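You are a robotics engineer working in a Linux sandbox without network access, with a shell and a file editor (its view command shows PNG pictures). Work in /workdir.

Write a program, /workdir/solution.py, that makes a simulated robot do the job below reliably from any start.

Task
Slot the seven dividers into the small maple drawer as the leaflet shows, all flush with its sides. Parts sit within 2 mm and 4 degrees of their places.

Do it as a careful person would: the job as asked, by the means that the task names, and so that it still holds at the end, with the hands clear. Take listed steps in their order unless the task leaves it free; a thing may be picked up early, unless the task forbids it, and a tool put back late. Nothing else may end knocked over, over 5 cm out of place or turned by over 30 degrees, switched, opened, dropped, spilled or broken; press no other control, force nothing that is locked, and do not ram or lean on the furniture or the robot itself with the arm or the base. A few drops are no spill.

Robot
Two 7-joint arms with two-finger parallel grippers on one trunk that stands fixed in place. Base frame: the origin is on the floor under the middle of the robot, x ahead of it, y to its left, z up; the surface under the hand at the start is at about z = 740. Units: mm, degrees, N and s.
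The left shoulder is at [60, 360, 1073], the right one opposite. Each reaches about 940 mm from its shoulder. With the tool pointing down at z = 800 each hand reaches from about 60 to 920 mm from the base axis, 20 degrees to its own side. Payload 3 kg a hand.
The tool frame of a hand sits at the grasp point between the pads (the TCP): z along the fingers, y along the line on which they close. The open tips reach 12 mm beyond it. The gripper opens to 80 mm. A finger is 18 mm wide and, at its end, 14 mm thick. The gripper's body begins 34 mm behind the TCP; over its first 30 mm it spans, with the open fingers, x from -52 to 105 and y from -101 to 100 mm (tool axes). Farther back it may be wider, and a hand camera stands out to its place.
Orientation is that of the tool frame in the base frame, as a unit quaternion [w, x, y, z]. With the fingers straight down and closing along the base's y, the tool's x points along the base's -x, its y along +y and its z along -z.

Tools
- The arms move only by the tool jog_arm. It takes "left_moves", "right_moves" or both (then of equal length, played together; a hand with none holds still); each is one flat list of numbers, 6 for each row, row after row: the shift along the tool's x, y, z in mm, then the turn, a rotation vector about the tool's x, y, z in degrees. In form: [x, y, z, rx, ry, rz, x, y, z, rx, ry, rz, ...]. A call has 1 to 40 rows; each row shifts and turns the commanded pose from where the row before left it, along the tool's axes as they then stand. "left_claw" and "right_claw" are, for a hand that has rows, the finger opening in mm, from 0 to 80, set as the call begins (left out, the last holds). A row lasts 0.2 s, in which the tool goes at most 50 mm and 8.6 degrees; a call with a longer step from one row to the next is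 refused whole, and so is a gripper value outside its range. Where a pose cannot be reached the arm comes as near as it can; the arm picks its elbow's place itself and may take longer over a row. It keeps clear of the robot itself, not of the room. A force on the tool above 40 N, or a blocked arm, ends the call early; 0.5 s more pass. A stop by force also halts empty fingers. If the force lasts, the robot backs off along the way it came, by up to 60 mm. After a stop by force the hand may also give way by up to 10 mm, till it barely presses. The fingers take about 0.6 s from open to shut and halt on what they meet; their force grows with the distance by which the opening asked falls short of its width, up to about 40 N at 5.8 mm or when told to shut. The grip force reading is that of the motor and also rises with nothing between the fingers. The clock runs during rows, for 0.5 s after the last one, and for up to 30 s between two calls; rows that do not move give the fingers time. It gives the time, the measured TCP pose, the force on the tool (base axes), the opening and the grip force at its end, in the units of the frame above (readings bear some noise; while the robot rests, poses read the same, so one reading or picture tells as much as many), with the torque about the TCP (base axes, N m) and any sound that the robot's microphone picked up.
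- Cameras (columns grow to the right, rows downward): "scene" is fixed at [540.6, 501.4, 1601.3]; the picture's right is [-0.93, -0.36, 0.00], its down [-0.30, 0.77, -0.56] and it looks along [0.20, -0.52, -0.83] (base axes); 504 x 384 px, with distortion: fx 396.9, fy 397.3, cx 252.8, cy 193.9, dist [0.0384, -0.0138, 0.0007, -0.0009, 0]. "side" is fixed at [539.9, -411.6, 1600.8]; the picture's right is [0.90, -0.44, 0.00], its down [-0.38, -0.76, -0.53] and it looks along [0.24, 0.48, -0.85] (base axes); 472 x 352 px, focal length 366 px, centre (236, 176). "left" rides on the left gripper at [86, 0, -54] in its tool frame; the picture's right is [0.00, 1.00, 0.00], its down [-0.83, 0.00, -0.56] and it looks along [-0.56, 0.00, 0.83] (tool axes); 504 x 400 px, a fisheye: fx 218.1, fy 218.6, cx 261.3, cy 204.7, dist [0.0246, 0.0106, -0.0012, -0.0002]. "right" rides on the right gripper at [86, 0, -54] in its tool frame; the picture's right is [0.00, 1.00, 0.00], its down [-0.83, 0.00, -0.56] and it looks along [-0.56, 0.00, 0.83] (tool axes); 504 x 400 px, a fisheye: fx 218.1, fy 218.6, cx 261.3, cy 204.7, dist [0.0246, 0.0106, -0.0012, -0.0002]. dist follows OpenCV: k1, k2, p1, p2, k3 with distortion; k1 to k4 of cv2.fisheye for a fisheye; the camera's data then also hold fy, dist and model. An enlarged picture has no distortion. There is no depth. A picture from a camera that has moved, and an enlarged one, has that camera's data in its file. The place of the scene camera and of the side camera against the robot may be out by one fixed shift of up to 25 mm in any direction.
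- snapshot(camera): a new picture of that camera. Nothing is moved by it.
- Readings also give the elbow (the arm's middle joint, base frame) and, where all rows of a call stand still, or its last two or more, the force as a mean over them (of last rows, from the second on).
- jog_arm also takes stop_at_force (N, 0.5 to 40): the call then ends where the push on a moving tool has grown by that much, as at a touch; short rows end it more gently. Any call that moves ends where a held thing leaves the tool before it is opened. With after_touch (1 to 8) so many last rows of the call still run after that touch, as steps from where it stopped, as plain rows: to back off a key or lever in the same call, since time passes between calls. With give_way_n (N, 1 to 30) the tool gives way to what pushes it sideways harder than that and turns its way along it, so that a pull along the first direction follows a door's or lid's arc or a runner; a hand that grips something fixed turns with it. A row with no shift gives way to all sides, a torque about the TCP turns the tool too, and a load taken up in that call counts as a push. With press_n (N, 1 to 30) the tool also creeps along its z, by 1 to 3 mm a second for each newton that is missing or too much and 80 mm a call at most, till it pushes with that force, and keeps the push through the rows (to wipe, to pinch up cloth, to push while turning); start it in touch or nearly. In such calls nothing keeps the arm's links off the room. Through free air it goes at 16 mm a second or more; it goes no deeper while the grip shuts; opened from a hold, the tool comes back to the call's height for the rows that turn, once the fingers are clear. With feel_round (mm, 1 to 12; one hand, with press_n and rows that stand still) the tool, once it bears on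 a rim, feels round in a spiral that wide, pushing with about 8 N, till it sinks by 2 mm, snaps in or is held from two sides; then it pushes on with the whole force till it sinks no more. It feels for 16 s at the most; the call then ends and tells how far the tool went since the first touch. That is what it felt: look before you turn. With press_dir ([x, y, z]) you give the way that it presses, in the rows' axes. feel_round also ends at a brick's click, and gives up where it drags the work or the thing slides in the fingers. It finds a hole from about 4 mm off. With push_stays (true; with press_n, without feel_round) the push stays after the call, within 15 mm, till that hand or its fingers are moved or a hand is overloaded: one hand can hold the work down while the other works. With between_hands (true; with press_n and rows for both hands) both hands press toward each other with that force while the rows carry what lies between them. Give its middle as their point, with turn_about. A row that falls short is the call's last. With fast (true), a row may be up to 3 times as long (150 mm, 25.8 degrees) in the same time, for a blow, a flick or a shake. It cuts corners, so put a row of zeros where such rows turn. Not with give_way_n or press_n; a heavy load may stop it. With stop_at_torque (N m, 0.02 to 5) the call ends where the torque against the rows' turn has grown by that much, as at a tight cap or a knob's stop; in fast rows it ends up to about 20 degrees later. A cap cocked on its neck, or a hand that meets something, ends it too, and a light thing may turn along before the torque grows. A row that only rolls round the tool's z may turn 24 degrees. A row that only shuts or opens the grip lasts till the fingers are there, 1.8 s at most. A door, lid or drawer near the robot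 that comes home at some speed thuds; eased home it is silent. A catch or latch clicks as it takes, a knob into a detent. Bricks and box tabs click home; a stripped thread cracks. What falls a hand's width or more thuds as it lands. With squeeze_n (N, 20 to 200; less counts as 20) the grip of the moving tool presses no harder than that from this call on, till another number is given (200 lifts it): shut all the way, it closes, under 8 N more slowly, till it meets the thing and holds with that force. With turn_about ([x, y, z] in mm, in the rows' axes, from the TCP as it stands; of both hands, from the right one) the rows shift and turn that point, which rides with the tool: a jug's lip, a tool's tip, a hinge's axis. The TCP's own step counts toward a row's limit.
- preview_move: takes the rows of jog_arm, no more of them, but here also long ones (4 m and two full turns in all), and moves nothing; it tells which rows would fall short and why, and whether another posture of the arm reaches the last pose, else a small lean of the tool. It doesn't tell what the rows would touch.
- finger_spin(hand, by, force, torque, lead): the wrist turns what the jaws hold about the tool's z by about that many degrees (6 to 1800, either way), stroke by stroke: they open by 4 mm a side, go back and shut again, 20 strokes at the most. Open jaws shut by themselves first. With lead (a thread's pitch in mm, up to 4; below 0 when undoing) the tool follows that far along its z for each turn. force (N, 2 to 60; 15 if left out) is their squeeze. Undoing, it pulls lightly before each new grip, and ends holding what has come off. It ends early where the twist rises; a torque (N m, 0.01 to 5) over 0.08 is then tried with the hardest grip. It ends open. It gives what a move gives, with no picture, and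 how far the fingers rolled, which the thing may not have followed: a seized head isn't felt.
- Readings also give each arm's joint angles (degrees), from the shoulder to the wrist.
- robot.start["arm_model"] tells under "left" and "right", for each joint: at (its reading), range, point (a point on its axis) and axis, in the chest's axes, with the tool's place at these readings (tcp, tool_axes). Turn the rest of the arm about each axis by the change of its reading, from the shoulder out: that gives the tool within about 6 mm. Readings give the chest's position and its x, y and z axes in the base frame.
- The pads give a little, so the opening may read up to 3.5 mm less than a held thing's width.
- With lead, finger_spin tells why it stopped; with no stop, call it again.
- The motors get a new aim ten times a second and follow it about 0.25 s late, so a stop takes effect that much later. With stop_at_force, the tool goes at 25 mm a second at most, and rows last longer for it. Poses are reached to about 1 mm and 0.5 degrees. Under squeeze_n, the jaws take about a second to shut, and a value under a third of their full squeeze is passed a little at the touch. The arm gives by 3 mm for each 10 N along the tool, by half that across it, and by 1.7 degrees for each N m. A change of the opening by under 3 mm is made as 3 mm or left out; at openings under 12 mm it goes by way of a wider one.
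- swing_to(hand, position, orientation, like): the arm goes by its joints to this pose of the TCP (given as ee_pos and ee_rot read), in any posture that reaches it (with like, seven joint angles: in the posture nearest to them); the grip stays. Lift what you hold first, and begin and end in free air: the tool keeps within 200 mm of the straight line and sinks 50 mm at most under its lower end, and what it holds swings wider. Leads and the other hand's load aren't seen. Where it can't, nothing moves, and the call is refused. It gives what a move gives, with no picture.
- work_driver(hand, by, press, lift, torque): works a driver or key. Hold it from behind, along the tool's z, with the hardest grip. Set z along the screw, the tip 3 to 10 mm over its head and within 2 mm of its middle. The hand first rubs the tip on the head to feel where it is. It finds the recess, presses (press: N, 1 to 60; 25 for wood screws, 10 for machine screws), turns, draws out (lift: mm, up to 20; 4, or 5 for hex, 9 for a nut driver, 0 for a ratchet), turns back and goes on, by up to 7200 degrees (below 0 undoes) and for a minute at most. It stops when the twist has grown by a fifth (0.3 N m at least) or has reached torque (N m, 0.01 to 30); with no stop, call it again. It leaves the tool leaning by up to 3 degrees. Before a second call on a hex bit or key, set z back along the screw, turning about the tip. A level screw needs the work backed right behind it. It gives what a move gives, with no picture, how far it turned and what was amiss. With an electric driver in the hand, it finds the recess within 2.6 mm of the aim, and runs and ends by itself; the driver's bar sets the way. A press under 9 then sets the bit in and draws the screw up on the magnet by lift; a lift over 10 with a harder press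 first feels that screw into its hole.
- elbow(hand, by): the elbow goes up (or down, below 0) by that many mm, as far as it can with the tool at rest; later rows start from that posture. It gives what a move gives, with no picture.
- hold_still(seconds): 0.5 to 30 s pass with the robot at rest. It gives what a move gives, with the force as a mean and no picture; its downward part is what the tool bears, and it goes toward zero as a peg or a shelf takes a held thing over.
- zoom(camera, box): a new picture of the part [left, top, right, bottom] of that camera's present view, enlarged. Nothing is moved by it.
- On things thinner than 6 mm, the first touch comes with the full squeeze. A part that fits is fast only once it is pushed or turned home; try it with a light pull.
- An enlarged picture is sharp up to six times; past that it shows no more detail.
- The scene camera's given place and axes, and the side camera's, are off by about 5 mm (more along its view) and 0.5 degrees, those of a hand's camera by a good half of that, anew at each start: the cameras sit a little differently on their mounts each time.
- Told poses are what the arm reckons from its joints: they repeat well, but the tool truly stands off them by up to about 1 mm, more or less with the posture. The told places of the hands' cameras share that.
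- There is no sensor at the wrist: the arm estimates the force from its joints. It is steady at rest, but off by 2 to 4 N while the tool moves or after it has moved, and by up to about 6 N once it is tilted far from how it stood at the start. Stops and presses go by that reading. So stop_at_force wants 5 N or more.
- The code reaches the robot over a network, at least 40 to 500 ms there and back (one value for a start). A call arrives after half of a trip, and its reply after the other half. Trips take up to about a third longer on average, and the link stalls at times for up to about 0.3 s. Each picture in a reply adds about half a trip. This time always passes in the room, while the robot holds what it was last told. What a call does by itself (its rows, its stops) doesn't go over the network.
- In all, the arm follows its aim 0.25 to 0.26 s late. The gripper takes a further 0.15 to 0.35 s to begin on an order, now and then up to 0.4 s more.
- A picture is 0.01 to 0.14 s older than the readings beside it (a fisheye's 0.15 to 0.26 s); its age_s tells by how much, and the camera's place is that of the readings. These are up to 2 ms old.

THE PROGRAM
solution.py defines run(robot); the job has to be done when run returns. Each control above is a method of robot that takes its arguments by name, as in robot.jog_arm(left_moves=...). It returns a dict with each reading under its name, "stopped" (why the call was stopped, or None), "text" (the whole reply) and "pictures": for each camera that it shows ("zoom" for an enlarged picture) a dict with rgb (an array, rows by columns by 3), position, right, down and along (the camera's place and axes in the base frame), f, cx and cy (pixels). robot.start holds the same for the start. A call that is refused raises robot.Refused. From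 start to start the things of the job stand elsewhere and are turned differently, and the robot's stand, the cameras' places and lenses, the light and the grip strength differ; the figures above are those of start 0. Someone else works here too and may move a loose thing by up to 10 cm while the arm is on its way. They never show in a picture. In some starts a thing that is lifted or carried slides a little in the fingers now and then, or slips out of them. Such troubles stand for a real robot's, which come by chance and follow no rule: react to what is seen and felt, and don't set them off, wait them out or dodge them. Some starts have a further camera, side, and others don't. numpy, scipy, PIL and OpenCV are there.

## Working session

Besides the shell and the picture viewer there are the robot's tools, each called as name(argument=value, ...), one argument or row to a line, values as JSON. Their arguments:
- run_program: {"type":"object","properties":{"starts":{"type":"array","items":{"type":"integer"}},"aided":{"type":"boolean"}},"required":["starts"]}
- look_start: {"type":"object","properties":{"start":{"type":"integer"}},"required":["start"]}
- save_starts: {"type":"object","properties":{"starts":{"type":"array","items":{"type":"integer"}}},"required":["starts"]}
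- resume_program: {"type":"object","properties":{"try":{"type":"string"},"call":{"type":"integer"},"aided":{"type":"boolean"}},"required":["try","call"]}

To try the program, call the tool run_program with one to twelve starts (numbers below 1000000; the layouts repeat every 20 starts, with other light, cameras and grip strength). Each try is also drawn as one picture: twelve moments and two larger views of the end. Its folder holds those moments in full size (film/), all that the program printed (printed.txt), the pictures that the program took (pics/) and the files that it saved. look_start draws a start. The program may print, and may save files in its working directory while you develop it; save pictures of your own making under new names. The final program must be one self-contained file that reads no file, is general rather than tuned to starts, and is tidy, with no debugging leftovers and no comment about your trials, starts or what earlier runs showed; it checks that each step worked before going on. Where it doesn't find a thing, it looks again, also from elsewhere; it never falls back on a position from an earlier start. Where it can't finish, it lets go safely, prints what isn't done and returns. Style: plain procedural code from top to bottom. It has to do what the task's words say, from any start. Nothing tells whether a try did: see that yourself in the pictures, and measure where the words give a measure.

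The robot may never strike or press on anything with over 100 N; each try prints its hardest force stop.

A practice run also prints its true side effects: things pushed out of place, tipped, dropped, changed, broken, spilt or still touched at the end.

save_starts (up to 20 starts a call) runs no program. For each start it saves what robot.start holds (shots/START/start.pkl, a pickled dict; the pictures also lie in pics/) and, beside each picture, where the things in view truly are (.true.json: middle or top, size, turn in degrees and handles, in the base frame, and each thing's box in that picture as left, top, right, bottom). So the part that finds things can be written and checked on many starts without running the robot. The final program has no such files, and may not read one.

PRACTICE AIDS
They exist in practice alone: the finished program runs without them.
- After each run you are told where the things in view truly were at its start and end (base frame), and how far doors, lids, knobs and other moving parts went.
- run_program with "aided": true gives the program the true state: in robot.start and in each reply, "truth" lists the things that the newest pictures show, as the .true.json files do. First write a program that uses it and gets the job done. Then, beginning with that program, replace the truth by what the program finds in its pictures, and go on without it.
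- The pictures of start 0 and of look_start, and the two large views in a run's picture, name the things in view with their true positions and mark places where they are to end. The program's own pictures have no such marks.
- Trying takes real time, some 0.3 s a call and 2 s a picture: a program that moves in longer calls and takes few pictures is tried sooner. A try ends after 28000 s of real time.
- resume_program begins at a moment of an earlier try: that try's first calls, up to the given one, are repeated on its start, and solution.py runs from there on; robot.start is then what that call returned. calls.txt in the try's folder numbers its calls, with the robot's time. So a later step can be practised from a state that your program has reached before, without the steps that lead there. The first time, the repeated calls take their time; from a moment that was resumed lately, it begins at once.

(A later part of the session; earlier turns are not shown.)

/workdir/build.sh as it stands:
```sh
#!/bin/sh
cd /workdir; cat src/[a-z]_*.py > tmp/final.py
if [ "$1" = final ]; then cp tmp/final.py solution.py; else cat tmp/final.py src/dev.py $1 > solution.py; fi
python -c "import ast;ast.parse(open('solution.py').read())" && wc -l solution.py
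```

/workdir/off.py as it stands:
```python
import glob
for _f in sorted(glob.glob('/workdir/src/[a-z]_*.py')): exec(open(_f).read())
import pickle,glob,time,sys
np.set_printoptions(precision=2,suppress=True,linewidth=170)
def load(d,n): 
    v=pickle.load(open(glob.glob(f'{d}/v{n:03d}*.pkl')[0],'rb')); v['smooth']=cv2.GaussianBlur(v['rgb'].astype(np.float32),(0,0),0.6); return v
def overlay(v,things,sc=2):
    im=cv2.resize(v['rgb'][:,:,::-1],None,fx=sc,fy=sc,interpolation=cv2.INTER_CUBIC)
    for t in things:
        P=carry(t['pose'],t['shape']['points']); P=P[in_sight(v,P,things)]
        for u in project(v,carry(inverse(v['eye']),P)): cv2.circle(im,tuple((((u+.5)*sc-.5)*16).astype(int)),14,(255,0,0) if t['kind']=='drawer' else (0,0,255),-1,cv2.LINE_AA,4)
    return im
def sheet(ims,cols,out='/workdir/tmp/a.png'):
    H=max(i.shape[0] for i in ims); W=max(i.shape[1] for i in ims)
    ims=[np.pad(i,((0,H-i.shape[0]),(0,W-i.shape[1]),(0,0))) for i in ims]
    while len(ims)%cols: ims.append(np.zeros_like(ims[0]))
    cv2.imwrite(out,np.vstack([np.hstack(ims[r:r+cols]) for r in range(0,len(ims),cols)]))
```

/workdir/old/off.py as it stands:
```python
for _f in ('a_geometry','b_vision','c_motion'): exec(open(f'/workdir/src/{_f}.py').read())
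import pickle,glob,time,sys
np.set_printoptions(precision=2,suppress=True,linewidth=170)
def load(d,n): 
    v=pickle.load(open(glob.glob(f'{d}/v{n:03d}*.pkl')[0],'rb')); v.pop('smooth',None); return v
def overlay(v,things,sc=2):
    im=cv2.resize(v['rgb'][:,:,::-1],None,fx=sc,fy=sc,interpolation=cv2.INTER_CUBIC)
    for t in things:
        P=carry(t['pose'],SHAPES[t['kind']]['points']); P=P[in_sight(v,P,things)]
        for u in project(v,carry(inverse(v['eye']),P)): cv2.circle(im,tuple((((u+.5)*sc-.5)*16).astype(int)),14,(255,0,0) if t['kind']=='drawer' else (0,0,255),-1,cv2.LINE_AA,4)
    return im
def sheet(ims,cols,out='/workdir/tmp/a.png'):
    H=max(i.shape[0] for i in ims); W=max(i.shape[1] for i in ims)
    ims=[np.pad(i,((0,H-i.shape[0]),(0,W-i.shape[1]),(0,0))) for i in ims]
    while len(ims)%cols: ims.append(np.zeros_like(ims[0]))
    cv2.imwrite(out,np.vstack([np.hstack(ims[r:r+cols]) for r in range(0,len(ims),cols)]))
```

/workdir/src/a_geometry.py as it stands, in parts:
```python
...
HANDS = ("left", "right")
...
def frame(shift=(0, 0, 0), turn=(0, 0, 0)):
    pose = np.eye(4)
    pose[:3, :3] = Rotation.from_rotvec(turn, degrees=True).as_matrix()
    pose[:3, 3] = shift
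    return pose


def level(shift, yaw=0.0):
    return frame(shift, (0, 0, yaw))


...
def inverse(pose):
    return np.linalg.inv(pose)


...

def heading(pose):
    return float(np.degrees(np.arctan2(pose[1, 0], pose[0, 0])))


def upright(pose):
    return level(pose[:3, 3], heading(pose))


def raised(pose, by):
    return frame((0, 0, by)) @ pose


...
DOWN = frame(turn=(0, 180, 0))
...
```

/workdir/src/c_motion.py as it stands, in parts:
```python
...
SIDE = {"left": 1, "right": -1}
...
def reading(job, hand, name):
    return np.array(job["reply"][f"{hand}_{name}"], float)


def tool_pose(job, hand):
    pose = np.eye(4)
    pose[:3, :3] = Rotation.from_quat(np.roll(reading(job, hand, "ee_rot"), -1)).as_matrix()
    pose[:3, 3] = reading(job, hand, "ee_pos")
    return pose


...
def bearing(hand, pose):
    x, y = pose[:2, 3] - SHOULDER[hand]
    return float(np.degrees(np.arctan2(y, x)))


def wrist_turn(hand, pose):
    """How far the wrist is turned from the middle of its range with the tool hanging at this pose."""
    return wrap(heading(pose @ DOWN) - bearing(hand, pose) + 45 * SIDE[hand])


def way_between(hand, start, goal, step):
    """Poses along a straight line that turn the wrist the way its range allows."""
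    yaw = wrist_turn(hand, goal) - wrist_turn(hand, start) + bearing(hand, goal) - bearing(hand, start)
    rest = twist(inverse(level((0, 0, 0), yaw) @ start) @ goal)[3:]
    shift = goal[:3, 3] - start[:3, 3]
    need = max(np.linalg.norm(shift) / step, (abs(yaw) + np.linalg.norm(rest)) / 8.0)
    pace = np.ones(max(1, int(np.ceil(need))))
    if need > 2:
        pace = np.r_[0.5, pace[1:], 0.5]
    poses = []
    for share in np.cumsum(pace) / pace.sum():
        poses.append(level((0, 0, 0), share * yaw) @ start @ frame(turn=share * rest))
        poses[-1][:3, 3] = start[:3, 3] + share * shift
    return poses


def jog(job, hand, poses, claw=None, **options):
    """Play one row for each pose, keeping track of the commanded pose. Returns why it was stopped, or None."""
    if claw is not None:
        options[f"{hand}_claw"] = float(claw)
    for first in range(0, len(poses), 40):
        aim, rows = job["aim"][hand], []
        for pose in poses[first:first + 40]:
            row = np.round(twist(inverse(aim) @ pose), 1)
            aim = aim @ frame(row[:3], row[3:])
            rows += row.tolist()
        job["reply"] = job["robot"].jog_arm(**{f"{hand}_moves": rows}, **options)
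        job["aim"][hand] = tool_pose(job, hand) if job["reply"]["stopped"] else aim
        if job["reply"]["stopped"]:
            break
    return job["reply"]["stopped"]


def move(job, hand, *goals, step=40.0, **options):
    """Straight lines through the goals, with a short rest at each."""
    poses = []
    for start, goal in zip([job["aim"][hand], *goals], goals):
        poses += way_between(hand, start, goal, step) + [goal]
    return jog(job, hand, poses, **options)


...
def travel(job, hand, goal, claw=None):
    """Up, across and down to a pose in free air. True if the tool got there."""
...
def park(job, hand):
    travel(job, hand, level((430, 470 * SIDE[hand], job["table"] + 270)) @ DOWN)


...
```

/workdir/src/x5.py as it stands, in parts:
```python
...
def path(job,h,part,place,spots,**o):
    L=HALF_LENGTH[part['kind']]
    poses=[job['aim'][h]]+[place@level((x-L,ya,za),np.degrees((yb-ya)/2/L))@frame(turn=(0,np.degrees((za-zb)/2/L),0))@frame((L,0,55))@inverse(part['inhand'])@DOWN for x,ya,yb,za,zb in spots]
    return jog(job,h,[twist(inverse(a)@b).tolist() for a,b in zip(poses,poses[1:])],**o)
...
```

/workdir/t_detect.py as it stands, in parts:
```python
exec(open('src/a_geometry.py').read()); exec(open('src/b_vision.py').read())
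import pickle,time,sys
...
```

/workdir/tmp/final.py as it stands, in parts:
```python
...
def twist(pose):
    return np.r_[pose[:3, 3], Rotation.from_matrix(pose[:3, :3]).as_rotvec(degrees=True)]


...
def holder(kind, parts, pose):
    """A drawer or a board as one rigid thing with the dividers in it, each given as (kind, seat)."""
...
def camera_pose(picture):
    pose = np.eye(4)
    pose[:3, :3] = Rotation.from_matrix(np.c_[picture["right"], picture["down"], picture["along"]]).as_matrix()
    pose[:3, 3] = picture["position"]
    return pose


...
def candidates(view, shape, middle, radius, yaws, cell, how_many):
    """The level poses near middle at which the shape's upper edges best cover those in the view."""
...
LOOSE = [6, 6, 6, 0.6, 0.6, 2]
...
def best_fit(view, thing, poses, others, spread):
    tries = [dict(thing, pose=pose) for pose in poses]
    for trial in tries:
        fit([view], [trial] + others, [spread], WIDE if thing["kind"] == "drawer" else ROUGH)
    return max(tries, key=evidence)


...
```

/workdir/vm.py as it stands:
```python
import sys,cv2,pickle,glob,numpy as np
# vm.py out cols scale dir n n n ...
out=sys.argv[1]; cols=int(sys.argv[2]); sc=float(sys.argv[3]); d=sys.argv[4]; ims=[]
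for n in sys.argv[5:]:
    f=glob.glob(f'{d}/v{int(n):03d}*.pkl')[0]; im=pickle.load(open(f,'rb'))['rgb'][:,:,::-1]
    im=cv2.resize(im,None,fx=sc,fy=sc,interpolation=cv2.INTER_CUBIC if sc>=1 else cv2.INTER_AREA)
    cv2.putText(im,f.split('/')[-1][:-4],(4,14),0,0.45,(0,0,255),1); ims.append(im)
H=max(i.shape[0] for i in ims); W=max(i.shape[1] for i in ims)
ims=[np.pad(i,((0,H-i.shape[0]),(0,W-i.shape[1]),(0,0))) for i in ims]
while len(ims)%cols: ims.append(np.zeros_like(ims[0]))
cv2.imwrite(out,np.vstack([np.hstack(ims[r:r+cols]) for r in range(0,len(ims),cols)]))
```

```bash
cd /workdir && grep -v '^#' runs/014_start58/printed.txt | cut -c1-200; for s in 45 47 55; do echo $s; grep -B4 -A5 'entry failed' runs/014_start$s/printed.txt | cut -c1-235; done; grep -h 'left the tool\|DROP' runs/014_start*/printed.txt | cut -c1-110 | awk '{printf "%s | ", $0} END {print ""}'; python vm.py tmp/a.png 4 0.8 runs/014_start58 1 2 3 4
```

```text
   v1 sight 0.50/1188 [625.91 114.87 799.95   0.28]
   v2 sight 0.47/1080 [625.22 113.09 798.68   0.6 ]
   v3 sight 0.31/1249 [625.56 119.19 804.02 -90.06]
   v4 sight 0.41/1189 [625.21 113.55 801.12   0.36]
calibrate left [ 0.  0. -0. -0.  0. -0.] None
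Not done: the drawer was not found.
stats {'enter': 0, 'entered': 0} real 48 cpu 11
45
   taken 9.0 33.4 [0.41 0.   9.52 0.   0.19 0.  ]
   H v16 t=86.3 x 1.6 y [-0.6  1.2] z [27.7 34. ] F [-0.6  0.  -0.3] | grip [ 0.7   0.4   9.53 -0.31 -0.04] m 0.92 s 1.03 | drawer 0.86/918 d [ 0.43 -0.1   0.92 -0.24] | miss [ 0.1 -0.2  0.2  0.1  0.  -0.2]
     v18 t=95.2 x 1.2 y [ 0.1 -0.3] z [-4.3  3.5] F [0.3 0.1 0.7] | grip [ 0.84  0.41  9.49 -0.39 -0.03] m 0.91 s 1.03 | drawer 0.87/772 d [ 0.14 -0.03 -0.08  0.04] | miss [ 0.6  0.1 -0.  -0.  -0.3  0.1]
     v20 t=101.7 x -0.1 y [0.  0.8] z [-8.1 -1.9] F [-4.9  0.1  4.2] | grip [0.87 0.46 9.67 0.56 0.1 ] m 0.91 s 1.04 | drawer 0.86/792 d [-0.02 -0.13 -0.16 -0.05] | miss [-1.6 -0.7 -1.7 -0.2  0.5 -0.1]
   !! entry failed cross up 0
   H v22 t=107.0 x 1.5 y [-0.5 -0.9] z [27.4 37. ] F [-1.2  0.2 -0.5] | grip [1.16 0.42 9.67 0.73 0.06] m 0.90 s 1.02 | drawer 0.84/929 d [-0.32  0.09  0.01 -0.02] | miss [-0.3  0.3 -0.2 -0.   0.1  0.2]
     v24 t=115.8 x 1.8 y [-0.  -0.6] z [-5.7  4. ] F [-1.4  1.3 -0.6] | grip [0.82 0.41 9.79 0.79 0.03] m 0.96 s 1.09 | drawer 0.85/764 d [0.2  0.14 0.07 0.04] | miss [0.5 0.5 0.4 0.1 0.2 0.2]
     v26 t=122.4 x -0.9 y [-0.5 -0.3] z [-6.9 -7.3] F [-2.9  2.6  0.3] | grip [0.72 0.43 9.88 0.86 0.08] m 0.91 s 1.13 | drawer 0.85/779 d [-0.74  0.2   0.16  0.13] | miss [-0.6 -0.2  0.   0.2 -0.2 -0.2]
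     v28 t=129.3 x -1.4 y [-0.4 -0.3] z [-54.7 -55.9] F [-0.4  1.7  5.7] | grip [ 0.42  0.43 10.01  0.77  0.16] m 0.88 s 1.21 | drawer 0.89/394 d [0.12 1.19 0.   0.2 ] | miss [-0.1  0.5 -1.6  0.  -0.2 -0.1]
== t=134.4 left ('long', (0, 0, 0)) -> (0, 45.0, 0) turn 0 pull 0 cpu 20
47
   taken 8.8 33.0 [-0.4   0.    9.69  0.    0.15  0.  ]
   H v48 t=256.4 x 1.1 y [-0.2 -1.3] z [24.9 37. ] F [ 0.2 -0.9 -1. ] | grip [1.88 0.16 8.54 1.32 0.14] m 0.94 s 0.61 !! SLID | drawer 0.76/1299 d [-0.23 -0.02 -0.21  0.29] | miss [ 0.1  0.1  0.3  0.1 -0.2  0.1]
     v50 t=264.8 x 2.4 y [ 0.7 -0.6] z [-3.9  3.6] F [ 4.6 -0.5  1.8] | grip [ 1.53  0.21  8.68  1.3  -0.04] m 0.98 s 0.78 | drawer 0.75/1114 d [ 0.25  0.13 -0.25  0.01] | miss [ 1.5  0.2 -0.   0.2 -0.3  0.1]
     v52 t=271.3 x 0.2 y [-0.8  0.6] z [-12.7   1.7] F [-5.9 -1.4  2.4] | grip [2.68 0.18 8.48 4.23 0.2 ] m 0.95 s 0.66 !! SLID | drawer 0.74/1063 d [ 0.03  0.04  0.39 -0.04] | miss [-1.9  0.  -2.  -0.1  0.6 -0. ]
   !! entry failed cross down 0
   H v54 t=276.4 x 0.6 y [-1.3 -0.4] z [29.5 35.4] F [ 0.3 -3.6 -1.5] | grip [3.12 0.18 8.34 3.8  0.24] m 0.91 s 0.74 | drawer 0.79/1304 d [-0.34  0.24 -0.3   0.04] | miss [-0.1  0.3 -0.1  0.1 -0.1 -0.2]
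     v56 t=285.2 x 0.7 y [-0.6  0.5] z [-4.7  3.3] F [ 0.2 -2.5 -1.4] | grip [3.11 0.19 8.34 3.78 0.22] m 0.91 s 0.73 | drawer 0.78/1067 d [ 0.19 -0.07 -0.08 -0.  ] | miss [-0.1  0.3  0.2  0.1 -0.2 -0.3]
     v58 t=291.7 x -0.9 y [-0.1  0.3] z [-8.6 -6. ] F [-3.3 -1.3  0.7] | grip [2.72 0.19 8.53 4.51 0.28] m 0.91 s 0.72 | drawer 0.76/1000 d [-0.1   0.42  0.25 -0.05] | miss [-1.5 -0.3  0.3 -0.   0.  -0. ]
     v60 t=303.0 x -1.3 y [-0.  -0.2] z [-56.2 -54.2] F [-2.5  0.7  3.2] | grip [2.6  0.09 8.69 4.53 0.31] m 0.98 s 0.77 | drawer 0.69/536 d [-0.29  1.77 -0.06  0.11] | miss [-0.2  0.  -1.4 -0.   0.5 -0.1]
== t=308.4 left ('short', (-60, -55, 0)) -> (0, 82.25, -90) turn 0 pull 0 cpu 31
55
   taken 8.9 26.0 [-0.03  0.    9.96  0.   -0.15  0.  ]
   H v26 t=137.1 x 0.4 y [-1.4  0.3] z [28.8 35. ] F [ 1.  -0.8  0.9] | grip [ 0.49  0.25 10.18 -0.73  0.16] m 0.87 s 0.98 | drawer 0.84/910 d [-0.13  0.69 -0.1  -0.06] | miss [-0.  -0.1  0.3 -0.1  0.1 -0.1]
     v28 t=146.2 x 1.1 y [-0.6  0. ] z [-5.1  4.3] F [-0.8 -2.2  0.8] | grip [ 0.31  0.27 10.35 -0.78  0.3 ] m 0.89 s 1.06 | drawer 0.86/745 d [-0.15 -0.16 -0.   -0.04] | miss [-0.4  0.1  0.1  0.2  0.1  0. ]
     v30 t=152.9 x 0.3 y [0.1 0.4] z [-10.5  -1.6] F [-6.  -1.1  3.2] | grip [ 0.49  0.21 10.41  0.85  0.43] m 0.89 s 0.85 | drawer 0.85/753 d [-0.12 -0.11  0.19 -0.05] | miss [-1.7 -0.4 -1.   0.1  0.6  0.1]
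   !! entry failed cross up 0
   H v32 t=158.2 x 1.2 y [-0.1 -0.7] z [28.2 36.5] F [-1.1  0.2  1.1] | grip [ 0.57  0.23 10.41  0.9   0.48] m 0.88 s 1.01 | drawer 0.85/917 d [-0.12  0.65 -0.27  0.03] | miss [-0.   0.2 -0.   0.1 -0.1  0.1]
     v34 t=167.6 x 1.2 y [-0.3 -0.5] z [-4.4  3.4] F [-0.2 -2.5  1. ] | grip [ 0.46  0.22 10.44  0.85  0.46] m 0.92 s 0.98 | drawer 0.85/744 d [-0.06 -0.33  0.09 -0.02] | miss [-0.   0.3  0.   0.1 -0.2  0. ]
     v36 t=174.2 x -0.2 y [ 0.1 -0.3] z [-8.2 -6.4] F [-4.2 -0.3  0.1] | grip [ 0.45  0.18 10.54  1.15  0.4 ] m 0.91 s 1.04 | drawer 0.84/738 d [-0.57  0.12  0.    0.08] | miss [-0.4 -0.5  0.5  0.   0.1  0. ]
     v38 t=181.2 x -0.9 y [ 0.1 -0.2] z [-54.8 -55.3] F [-1.4  1.9  5.1] | grip [ 0.32  0.18 10.62  1.25  0.39] m 0.94 s 1.21 | drawer 0.85/383 d [ 0.18  0.39  0.13 -0.01] | miss [-0.7  0.3 -2.   0.2 -0.3  0.1]
== t=186.8 left ('long', (0, 0, 0)) -> (0, 45.0, 0) turn 0 pull 0 cpu 32
DROP cross up 0.24 13 20 | DROP long 0.73 15 15 | DROP long 0.4 11 14 | DROP long 0.36 2 14 | DROP long 0.19 10 15 | DROP cross down 0.35 4 22 | DROP long 0.35 11 16 | DROP cross down 0.25 13 22 | DROP short 0.01 4 22 |    !! t=118.7 left stopped in row 5 (left hand): the held thing left the tool; the commanded pose is now the m |    !! t=155.9 right stopped in row 3 (right hand): the held thing left the tool; the commanded pose is now the | DROP short 0.44 4 21 | DROP long 0.46 5 15 |    !! t=197.9 right stopped in row 2 (right hand): the held thing left the tool; the commanded pose is now the | DROP long 0.16 2 15 | DROP cross down 0.41 11 22 |    !! t=225.7 right stopped in row 6 (right hand): the held thing left the tool; the commanded pose is now the | DROP long 0.28 6 16 | DROP cross down 0.3 4 21 | DROP short 0.02 17 22 | DROP short 0.31 13 22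 |    !! t=375.2 right stopped in row 2 (right hand): the held thing left the tool; the commanded pose is now the | DROP short 0.54 2 22 | DROP short 0.12 3 17 | DROP cross up 0.5 19 22 | DROP long 0.25 9 15 | DROP long 0.89 16 16 | DROP cross up 0.6 10 21 |    !! t=143.8 left stopped in row 4 (left hand): the held thing left the tool; the commanded pose is now the m | DROP long 0.93 18 18 | DROP long 0.28 9 15 | DROP long 0.68 15 15 | DROP cross down 0.05 2 21 | DROP short 0.97 23 23 | DROP short 0.09 10 21 | DROP short 0.91 18 18 | 
```

View /workdir/tmp/a.png

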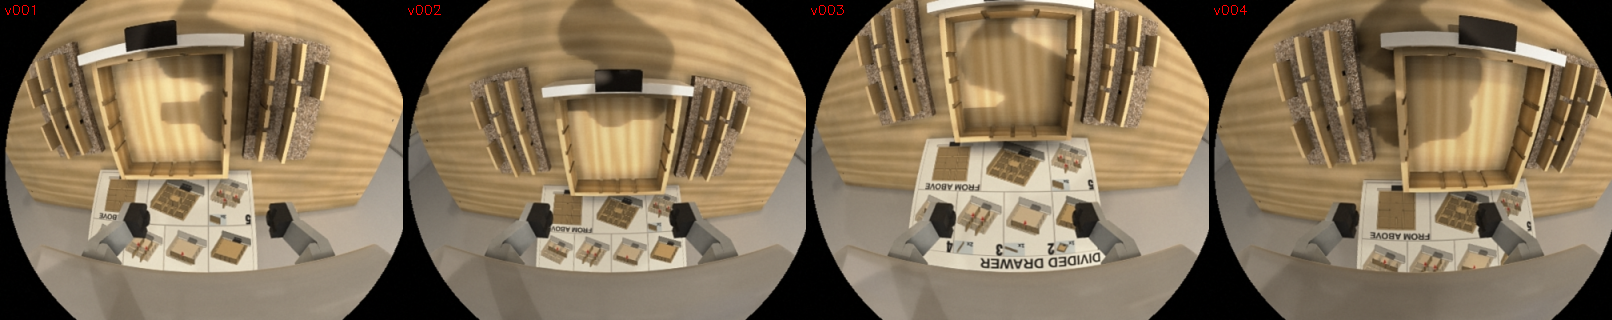

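```bash
cd /workdir && cat > t_58.py <<'EOF'
from off import *
ims=[]
for n in (1,2,3,4):
    v=load('runs/014_start58',n); dr=holder('drawer',[],np.eye(4))
    g=candidates(v,dr['shape'],np.array([700,50,804.]),330,np.arange(-180,180,2.5),3,4); b=best_fit(v,dr,g,[],LOOSE); print(n,b['match'],twist(b['pose']),[twist(x)[[0,1,5]] for x in g])
    if n in (1,4): ims.append(overlay(v,[b],3)[:800,350:1250])
    for dz in (-8,-4,0,4,8,12):
        g=candidates(v,dr['shape'],np.array([626,115,804.+dz]),20,np.arange(-2,4,1),2,3); c=best_fit(v,dr,g,[],LOOSE); print('   ',dz,round(c['match'],2),round(c['score'],2),twist(c['pose']))
    print(v['f'],v['fy'],v['cx'],v['cy'],v['dist'])
sheet(ims,2)
EOF
python t_58.py
```

```text
1 0.49663299663299665 [625.91 114.87 799.95   1.27   0.66   0.28] [array([625., 116.,   0.]), array([622., 107., -90.]), array([622., 128., -90.]), array([622., 110.,  90.])]
    -8 0.76 0.5 [625.26 113.92 794.34  -0.65   0.15   0.71]
    -4 0.75 0.49 [625.21 113.99 794.38  -0.67   0.12   0.74]
    0 0.47 0.29 [626.13 118.47 801.79  -0.3    0.11   0.6 ]
    4 0.48 0.27 [626.53 112.23 808.17  -0.95   0.34   0.51]
    8 0.46 0.26 [626.19 111.89 809.48  -0.39   0.54   0.78]
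    12 0.42 0.23 [626.47 111.78 812.7    0.02   0.47   0.52]
218.1 218.6 261.3 204.7 [ 0.02  0.01 -0.   -0.  ]
2 0.4740740740740741 [625.22 113.09 798.68  -0.46  -0.9    0.59] [array([625., 113.,   0.]), array([619., 113., -90.]), array([619., 122., -90.]), array([625., 128.,   0.])]
    -8 0.78 0.53 [625.35 113.15 793.59  -0.46   0.1    0.66]
    -4 0.78 0.53 [625.36 113.18 793.59  -0.49   0.09   0.64]
    0 0.47 0.3 [624.02 108.27 804.38   0.38  -0.33   0.57]
    4 0.45 0.28 [624.16 108.48 805.87  -0.5   -0.32   0.66]
    8 0.41 0.23 [622.71 118.3  809.53  -0.06  -0.32   0.64]
    12 0.38 0.23 [622.94 118.59 810.87   0.01  -0.9    0.81]
218.1 218.6 261.3 204.7 [ 0.02  0.01 -0.   -0.  ]
3 0.3122497998398719 [625.56 119.19 804.02  -0.64  -1.16 -90.05] [array([625., 119., -90.]), array([625.,  95., -90.]), array([625., 134., -90.]), array([616., 116., -90.])]
    -8 0.78 0.58 [624.89 113.57 794.12  -0.41   0.     0.72]
    -4 0.75 0.53 [624.72 113.58 794.17  -0.45  -0.08   0.66]
    0 0.35 0.23 [620.14 116.48 802.8    0.09  -0.52   0.96]
    4 0.39 0.22 [628.75 107.74 808.5    0.77  -0.76   0.33]
    8 0.35 0.23 [616.53 121.84 813.24  -1.14   0.89   0.27]
    12 0.34 0.18 [614.64 121.28 814.76  -0.26  -0.1    0.8 ]
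218.1 218.6 261.3 204.7 [ 0.02  0.01 -0.   -0.  ]
4 0.4053826745164003 [625.21 113.55 801.12   0.32  -0.82   0.36] [array([625., 104.,   0.]), array([625., 113.,   0.]), array([619., 122.,  90.]), array([622., 122., -90.])]
    -8 0.77 0.51 [625.48 113.84 793.42  -0.23   0.22   0.78]
    -4 0.48 0.27 [625.92 114.29 798.03   0.6   -0.58   0.87]
    0 0.48 0.28 [626.16 115.4  805.78  -0.17   0.28   0.75]
    4 0.47 0.29 [626.09 115.39 805.95  -0.22   0.33   0.76]
    8 0.35 0.2 [627.48 116.05 810.46   0.2    0.06   0.65]
    12 0.35 0.2 [627.19 116.83 816.01  -0.24   0.67   0.59]
218.1 218.6 261.3 204.7 [ 0.02  0.01 -0.   -0.  ]
```

View /workdir/tmp/a.png

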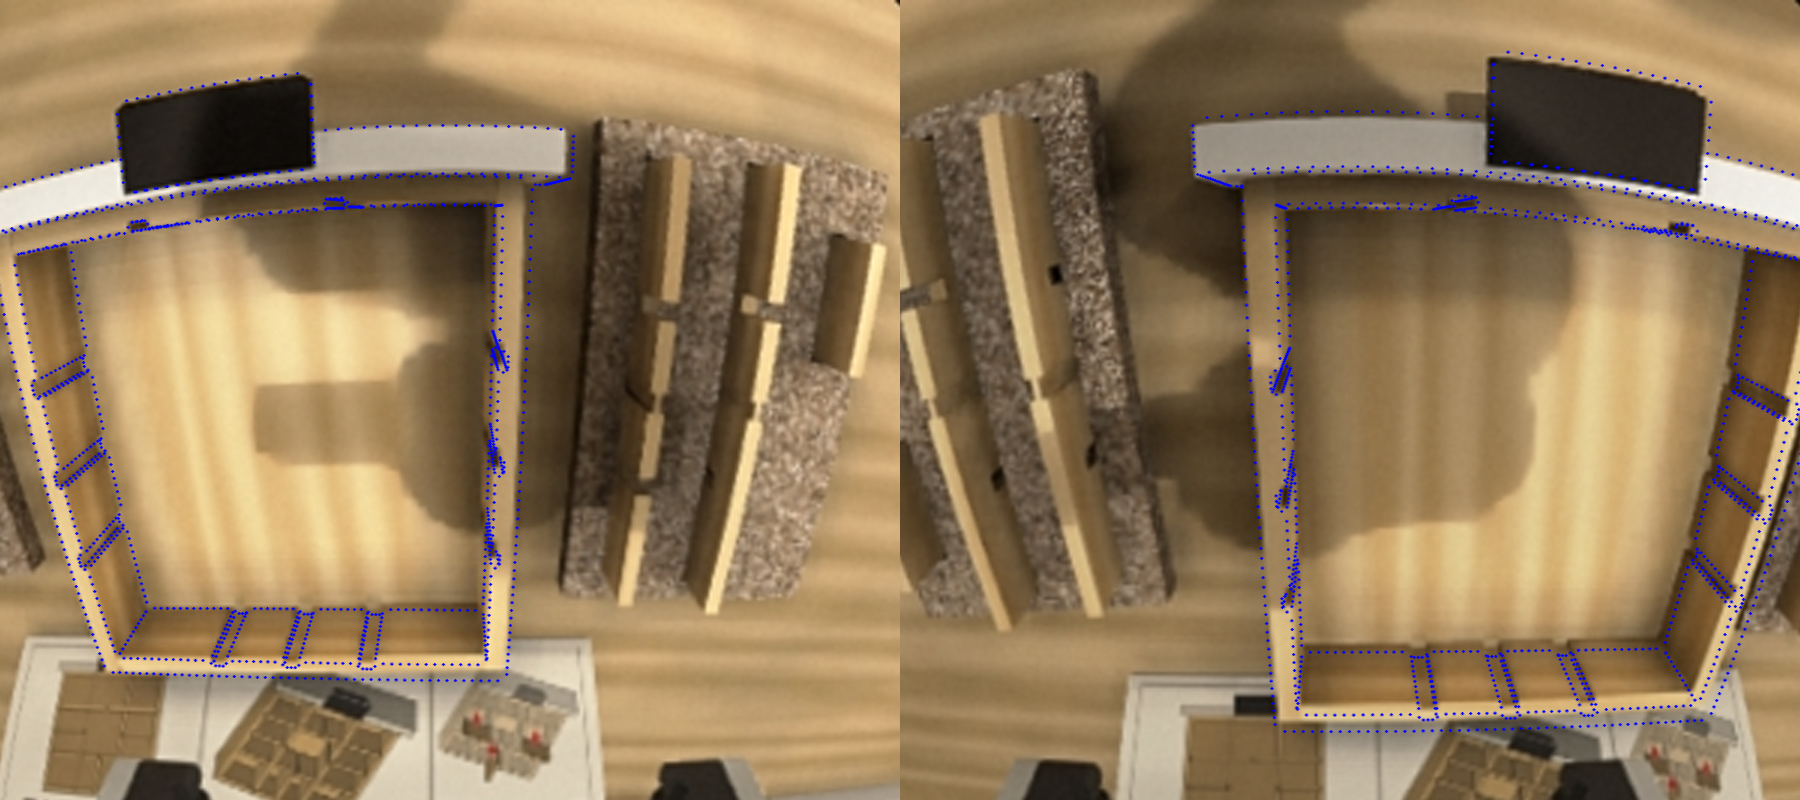

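```bash
cd /workdir && cat > t_drops.py <<'EOF'
from off import *
import os
def drops():
    out=[]
    for f in sorted(glob.glob('runs/014_start*/L*.pkl'))+sorted(glob.glob('runs/012_start*/L*.pkl')):
        d=os.path.dirname(f); n=int(f[-7:-4]); out.append((d,n,pickle.load(open(f,'rb'))))
    return out
if __name__=='__main__':
    ims=[]
    for i,(d,n,J) in enumerate(drops()):
        v=load(d,n+2); im=np.ascontiguousarray(v['rgb'][:290,70:440,::-1]); im=cv2.resize(im,None,fx=.8,fy=.8,interpolation=cv2.INTER_AREA); cv2.putText(im,f"{i} s{d[-2:]} {J['part']['kind']}",(2,14),0,.5,(0,0,255),2); ims.append(im)
    sheet(ims,6)
EOF
python t_drops.py
```

```text
(no output)
```

View /workdir/tmp/a.png

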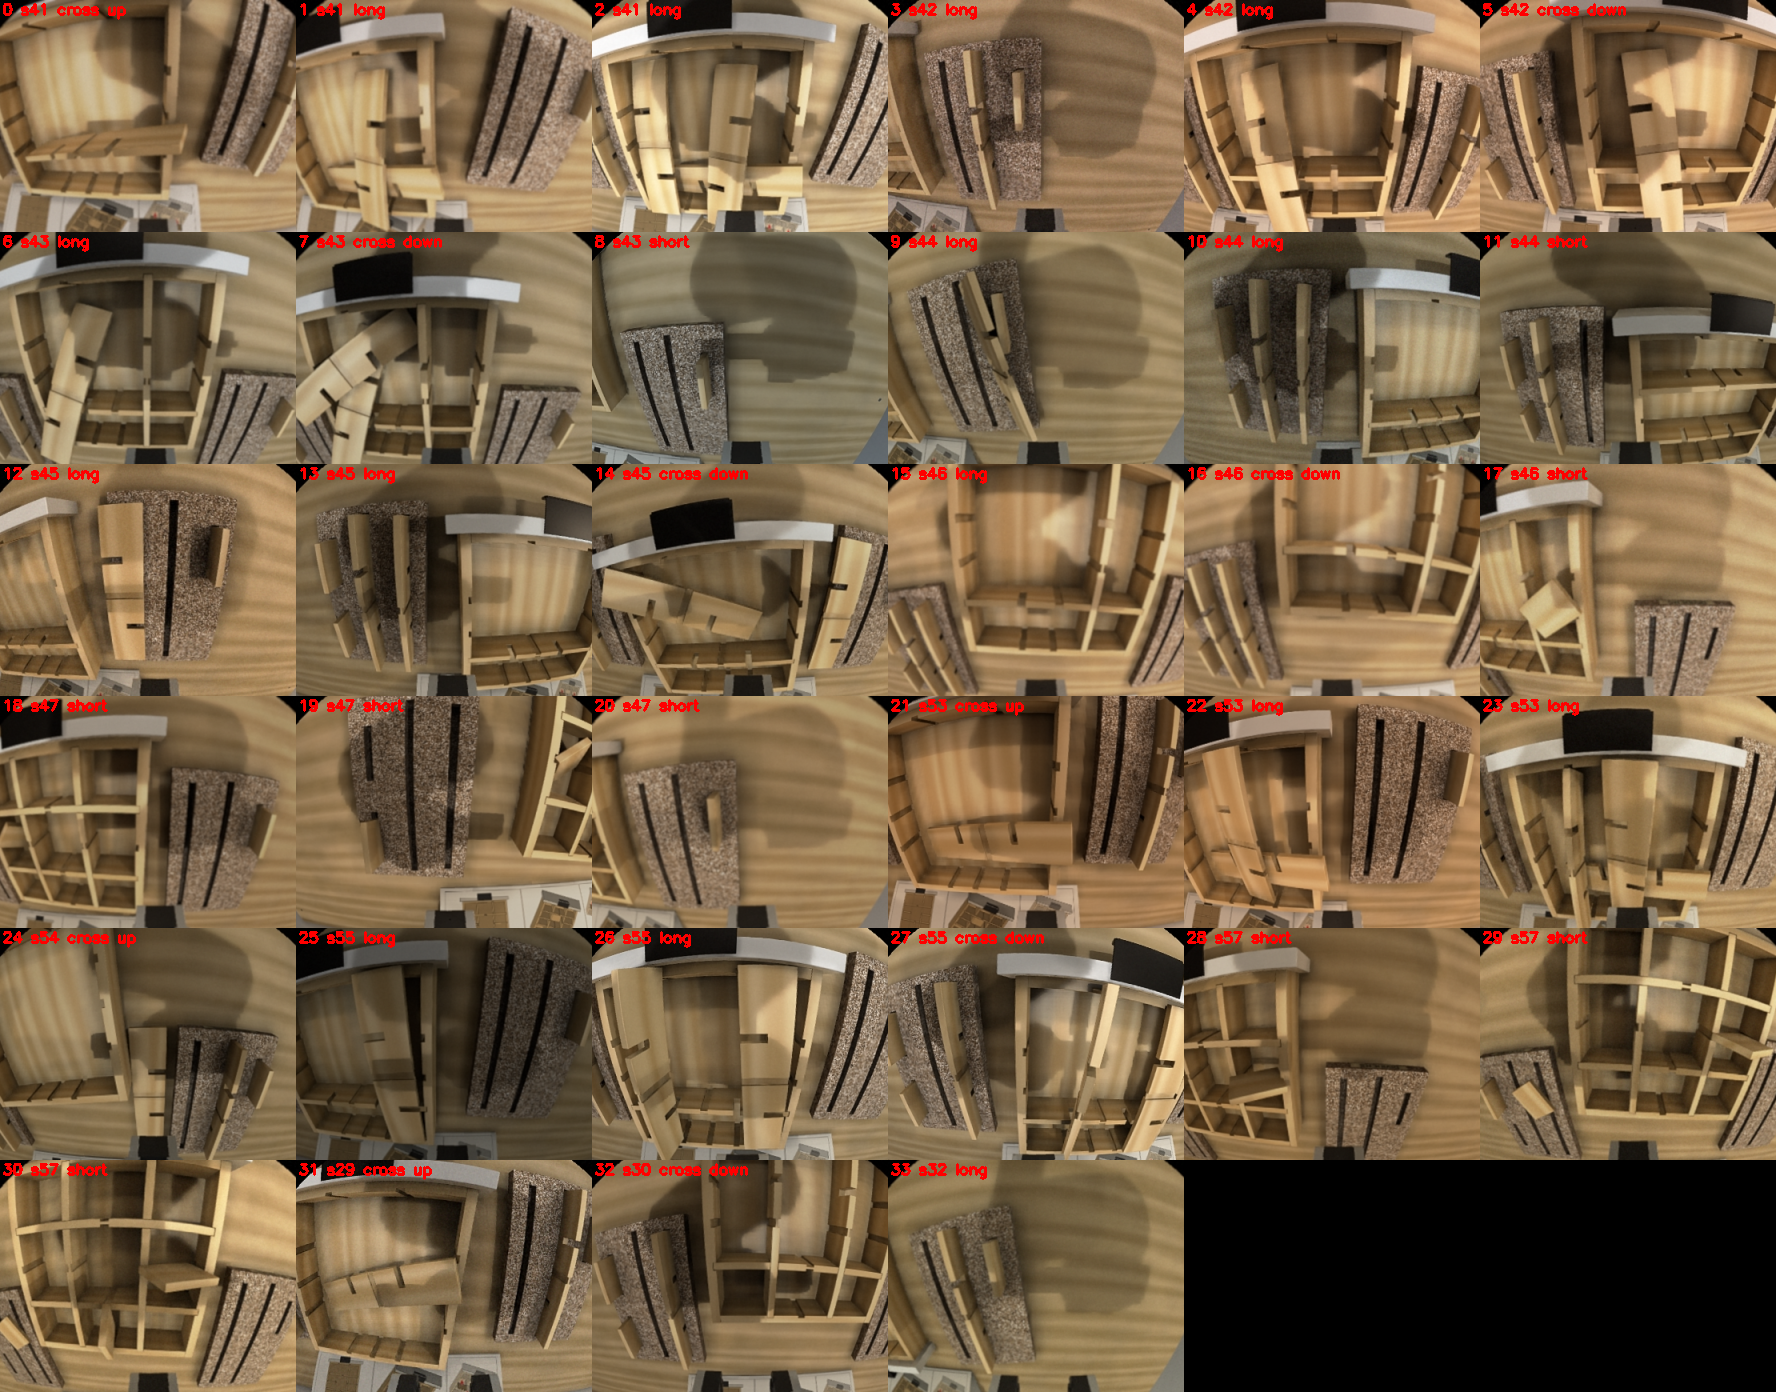

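```bash
cd /workdir && python - <<'EOF'
import re
s=open('src/a_geometry.py').read()
s=s.replace('''def heading(pose):
    return float(np.degrees(np.arctan2(pose[1, 0], pose[0, 0])))
''','''def heading(pose):
    """The turn about the vertical that is left when the frame's z is swung upright the shortest way."""
    return float(np.degrees(np.arctan2(pose[1, 0] - pose[0, 1], pose[0, 0] + pose[1, 1])))


def slant(pose):
    """The swing (a rotation vector) that takes the frame's z from upright to where it points."""
    return twist(pose @ level((0, 0, 0), -heading(pose)))[3:]
''')
open('src/a_geometry.py','w').write(s)
s=open('src/c_motion.py').read()
a=s.index('def way_between'); b=s.index('def jog(')
s=s[:a]+'''def way_between(hand, start, goal, step):
    """Poses along a straight line that turn the wrist the way its range allows."""
    yaw = wrist_turn(hand, goal) - wrist_turn(hand, start) + bearing(hand, goal) - bearing(hand, start)
    swing = slant(goal @ DOWN) - slant(start @ DOWN)
    shift = goal[:3, 3] - start[:3, 3]
    need = max(np.linalg.norm(shift) / step, (abs(yaw) + np.linalg.norm(swing)) / 8.0)
    pace = np.ones(max(1, int(np.ceil(need))))
    if need > 2:
        pace = np.r_[0.5, pace[1:], 0.5]
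    return [frame(start[:3, 3] + share * shift, slant(start @ DOWN) + share * swing)
            @ level((0, 0, 0), heading(start @ DOWN) + share * yaw) @ DOWN for share in np.cumsum(pace) / pace.sum()]


'''+s[b:]
open('src/c_motion.py','w').write(s)
EOF
python - <<'EOF'
import sys; sys.path.insert(0,'/workdir')
from off import *
st=pickle.load(open('/workdir/shots/0/start.pkl','rb'))
for h in HANDS: print(h,[ (j['at'],j['range']) for j in st['arm_model'][h]['joints']] if 'joints' in st['arm_model'][h] else st['arm_model'][h])
p=frame((1,2,3),(40,-60,0))@level((0,0,0),130); print(heading(p),slant(p))
EOF
cat > src/x8.py <<'EOF'
def run(robot):
    job = {"robot": robot, "reply": robot.start, "table": 740.0, "working": "right", "pulled": np.zeros(3), "holders": []}
    job["aim"] = {hand: tool_pose(job, hand) for hand in HANDS}
    job["mount"] = {hand: inverse(job["aim"][hand]) @ camera_pose(robot.start["pictures"][hand]) for hand in HANDS}
    job["lens"], job["boards"] = dict(job["mount"]), []
    def pose(hand, at, roll, half=45): return level(at, -SIDE[hand] * half) @ frame(turn=(0, -90, 0)) @ level((0, 0, 0), roll) @ DOWN
    def go(hand, p, claw=None):
        ok = travel(job, hand, p, claw); print('   go', hand, ok, 'wt', round(wrist_turn(hand, p)), reading(job, hand, 'joint angles'), job['reply']['t'])
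    def near(hand, p):
        go(hand, p @ frame((0, 0, -90))); r = move(job, hand, p, p, step=5, stop_at_force=12)
        print('NEAR', hand, r, twist(inverse(p) @ tool_pose(job, hand)), reading(job, hand, 'contact_force'), [l for l in job['reply']['text'].split('\n') if ':' not in l[:32]])
        robot.zoom(camera='scene', box=[280, 60, 504, 280]); move(job, hand, p @ frame((0, 0, -90)))
    M = np.array([560, 0, 1080.])
    # long: left holds across the width 80 mm above, camera up; right takes the top edge, camera down
    a = pose('left', M + (0, 0, 80), 180); b = pose('right', M, 0)
    a[:3, 3] += -8 * a[:3, 2]; b[:3, 3] += -17 * b[:3, 2]
    go('left', a, 55); job['aim']['right'] = tool_pose(job, 'right'); go('right', b @ frame((0, 0, -150)), 26); near('right', b)
    near('right', raised(b, 20))
    # short: left holds across the ends, camera away from the right hand
    for roll in (90, -90):
        go('right', b @ frame((0, 0, -170)))
        a = pose('left', M, roll); a[:3, 3] += -8 * a[:3, 2] + 13 * b[:3, 2]; go('left', a, 70)
        away = a[:3, 0] @ b[:3, 2]; print('camera away', away)
        if away > 0: near('right', b)
    # facing each other
    go('right', b @ frame((0, 0, -170)))
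    a = pose('left', M + (0, 17, 0), 0, 90); b = pose('right', M + (0, -17, 0), 0, 90)
    go('left', a, 9); go('right', b @ frame((0, 0, -120)), 26); near('right', b)
    for hand in HANDS: park(job, hand); print(reading(job, hand, 'joint angles'))
EOF
./build.sh src/x8.py
```

```text
left {'at': [7.75, -9.83, 6.13, 129.82, 1.2, 59.98, 13.18], 'range': [[-164.0, 164.0], [-99.0, 99.0], [-164.0, 164.0], [6.0, 174.0], [-164.0, 164.0], [-33.0, 179.0], [-209.0, 119.0]], 'point': [[60.0, 360.0, 0.0], [60.0, 360.0, 0.0], [6.6, 367.3, 311.4], [85.5, 347.6, 325.4], [448.9, 260.7, 204.5], [448.9, 260.7, 204.5], [534.5, 240.6, 97.5]], 'axis': [[0.0, 0.0, -1.0], [0.1348, 0.9909, 0.0], [0.1691, -0.023, -0.9853], [0.2383, 0.971, 0.0182], [-0.8428, 0.1975, 0.5007], [0.2281, 0.9736, 0.0], [0.0005, -0.0001, 1.0]], 'slides': [False, False, False, False, False, False, False], 'tcp': [534.5, 240.7, -2.5], 'tool_axes': [[-1.0, 0.0001, 0.0005], [0.0001, 1.0, 0.0001], [-0.0005, 0.0001, -1.0]]}
right {'at': [10.73, -2.77, 5.03, 122.91, 0.37, 59.83, 15.61], 'range': [[-164.0, 164.0], [-99.0, 99.0], [-164.0, 164.0], [6.0, 174.0], [-164.0, 164.0], [-33.0, 179.0], [-209.0, 119.0]], 'point': [[60.0, -360.0, 0.0], [60.0, -360.0, 0.0], [45.0, -362.8, 315.6], [124.3, -340.4, 319.6], [483.9, -239.5, 198.0], [483.9, -239.5, 198.0], [568.7, -215.8, 91.1]], 'axis': [[0.0, 0.0, 1.0], [-0.1862, 0.9825, 0.0], [-0.0474, -0.009, 0.9988], [-0.2715, 0.9624, -0.0042], [0.8328, 0.2328, -0.5023], [-0.2685, 0.9633, 0.0013], [-0.0001, 0.0013, -1.0]], 'slides': [False, False, False, False, False, False, False], 'tcp': [568.6, -215.6, -8.9], 'tool_axes': [[-1.0, 0.0006, 0.0001], [0.0006, 1.0, 0.0013], [-0.0001, 0.0013, -1.0]]}
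130.0 [ 40. -60.   0.]
1042 solution.py
```

run_program(
  starts=[19],
)

```text
start 19: the program ran to its end; ended at 85 s after 28 calls; force stops 0; side effects: none; picture: runs/015_start19/film.png
truly, at the start (base frame, mm): small maple drawer middle [603.0, -11.0, 782.0], turned -89.0 degrees; cross divider middle [571.0, 201.0, 773.0], turned -7.0 degrees; long divider middle [578.0, 256.0, 773.0], turned -7.0 degrees; long divider middle [595.0, -265.0, 773.0], turned 0.0 degrees; cross divider middle [595.0, -210.0, 773.0], turned 0.0 degrees; short divider middle [525.0, 318.0, 773.0], turned -7.0 degrees; short divider middle [535.0, -320.0, 773.0], turned 0.0 degrees; short divider middle [655.0, -320.0, 773.0], turned 0.0 degrees; left divider board middle [578.0, 256.0, 751.0], turned -97.0 degrees; right divider board middle [595.0, -265.0, 751.0], turned -90.0 degrees; drawer leaflet middle [873.0, 0.0, 873.0], turned -90.0 degrees
truly, at the end (base frame, mm): small maple drawer middle [603.0, -11.0, 782.0], turned -89.0 degrees; cross divider middle [571.0, 201.0, 773.0], turned -7.0 degrees; long divider middle [578.0, 256.0, 773.0], turned -7.0 degrees; long divider middle [595.0, -265.0, 773.0], turned 0.0 degrees; cross divider middle [595.0, -210.0, 773.0], turned 0.0 degrees; short divider middle [525.0, 318.0, 773.0], turned -7.0 degrees; short divider middle [535.0, -320.0, 773.0], turned 0.0 degrees; short divider middle [655.0, -320.0, 773.0], turned 0.0 degrees; left divider board middle [578.0, 256.0, 751.0], turned -97.0 degrees; right divider board middle [595.0, -265.0, 751.0], turned -90.0 degrees
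   go left True wt -144 [ -54.3   89.    99.3  132.  -163.2   33.6 -101.7] 12.0
   go right True wt -32 [  19.   -28.4    9.   165.5  156.7   51.1 -160.1] 17.6
   go right True wt -34 [  18.5  -17.1   11.8  155.4  160.4   51.1 -163.6] 19.4
NEAR right None [-0.1   0.07 -0.32  0.1  -0.1  -0.39] [-3.6 -1.7  1. ] ["right joints allow a turn about the tool's z of: [280.0, -40.0]"]
   go right True wt -34 [  18.   -19.7   12.5  154.6  159.7   48.5 -162.2] 28.2
NEAR right None [ 0.1   0.42 -0.39  0.1  -0.1  -0.39] [-0.1  0.5  1.3] ["right joints allow a turn about the tool's z of: [280.0, -40.0]"]
   go right True wt -32 [  18.5  -32.8    8.8  168.9  155.2   50.5 -158.8] 37.8
   !! travel short left [ 563.54   14.85 1080.     45.  ] [  7.63 -54.2   -0.06   0.61   1.64 174.65] 610
   go left False wt 124 [ -54.1   98.6   97.   132.6 -163.2   34.4  -16. ] 41.1
camera away -1.0
   go right True wt -32 [  18.5  -32.8    8.8  168.8  155.2   50.5 -158.8] 42.7
   !! travel short left [ 563.54   14.85 1080.   -135.  ] [-5.72 46.5   0.15  1.46 -0.33 -4.57] 610
   go left False wt -56 [ -54.5   98.5   96.2  132.5 -163.8   33.9  -16.4] 43.6
camera away 1.0
   go right True wt -34 [  17.6  -17.1   12.6  155.6  160.5   51.7 -163.8] 45.4
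NEAR right None [-0.3  -0.07 -1.17 -0.08 -0.   -0.  ] [-2.5 -4.1  1.9] ["right joints allow a turn about the tool's z of: [280.0, -40.0]"]
   go right True wt -32 [  18.6  -32.6    8.6  169.   155.2   51.2 -158.9] 54.6
   go left True wt -11 [-56.5  98.5  89.2 132.2 -26.7  15.2 -69.9] 59.0
   go right True wt 21 [   8.5    7.6   -6.7  130.3   91.7   89.5 -137.7] 63.6
   go right True wt 18 [  10.5    7.8   -4.6  130.    94.7   86.5 -137.8] 65.1
NEAR right None [-0.7  0.4  0.  -0.  -0.  -0. ] [-0.9 -2.8  2.4] ["right joints allow a turn about the tool's z of: [250.0, -70.0]"]
[-142.4   38.4  126.9  150.7  -35.    59.8   10.5]
[-19.8 -23.8   3.3 153.    1.9  50.8 -18.1]
```

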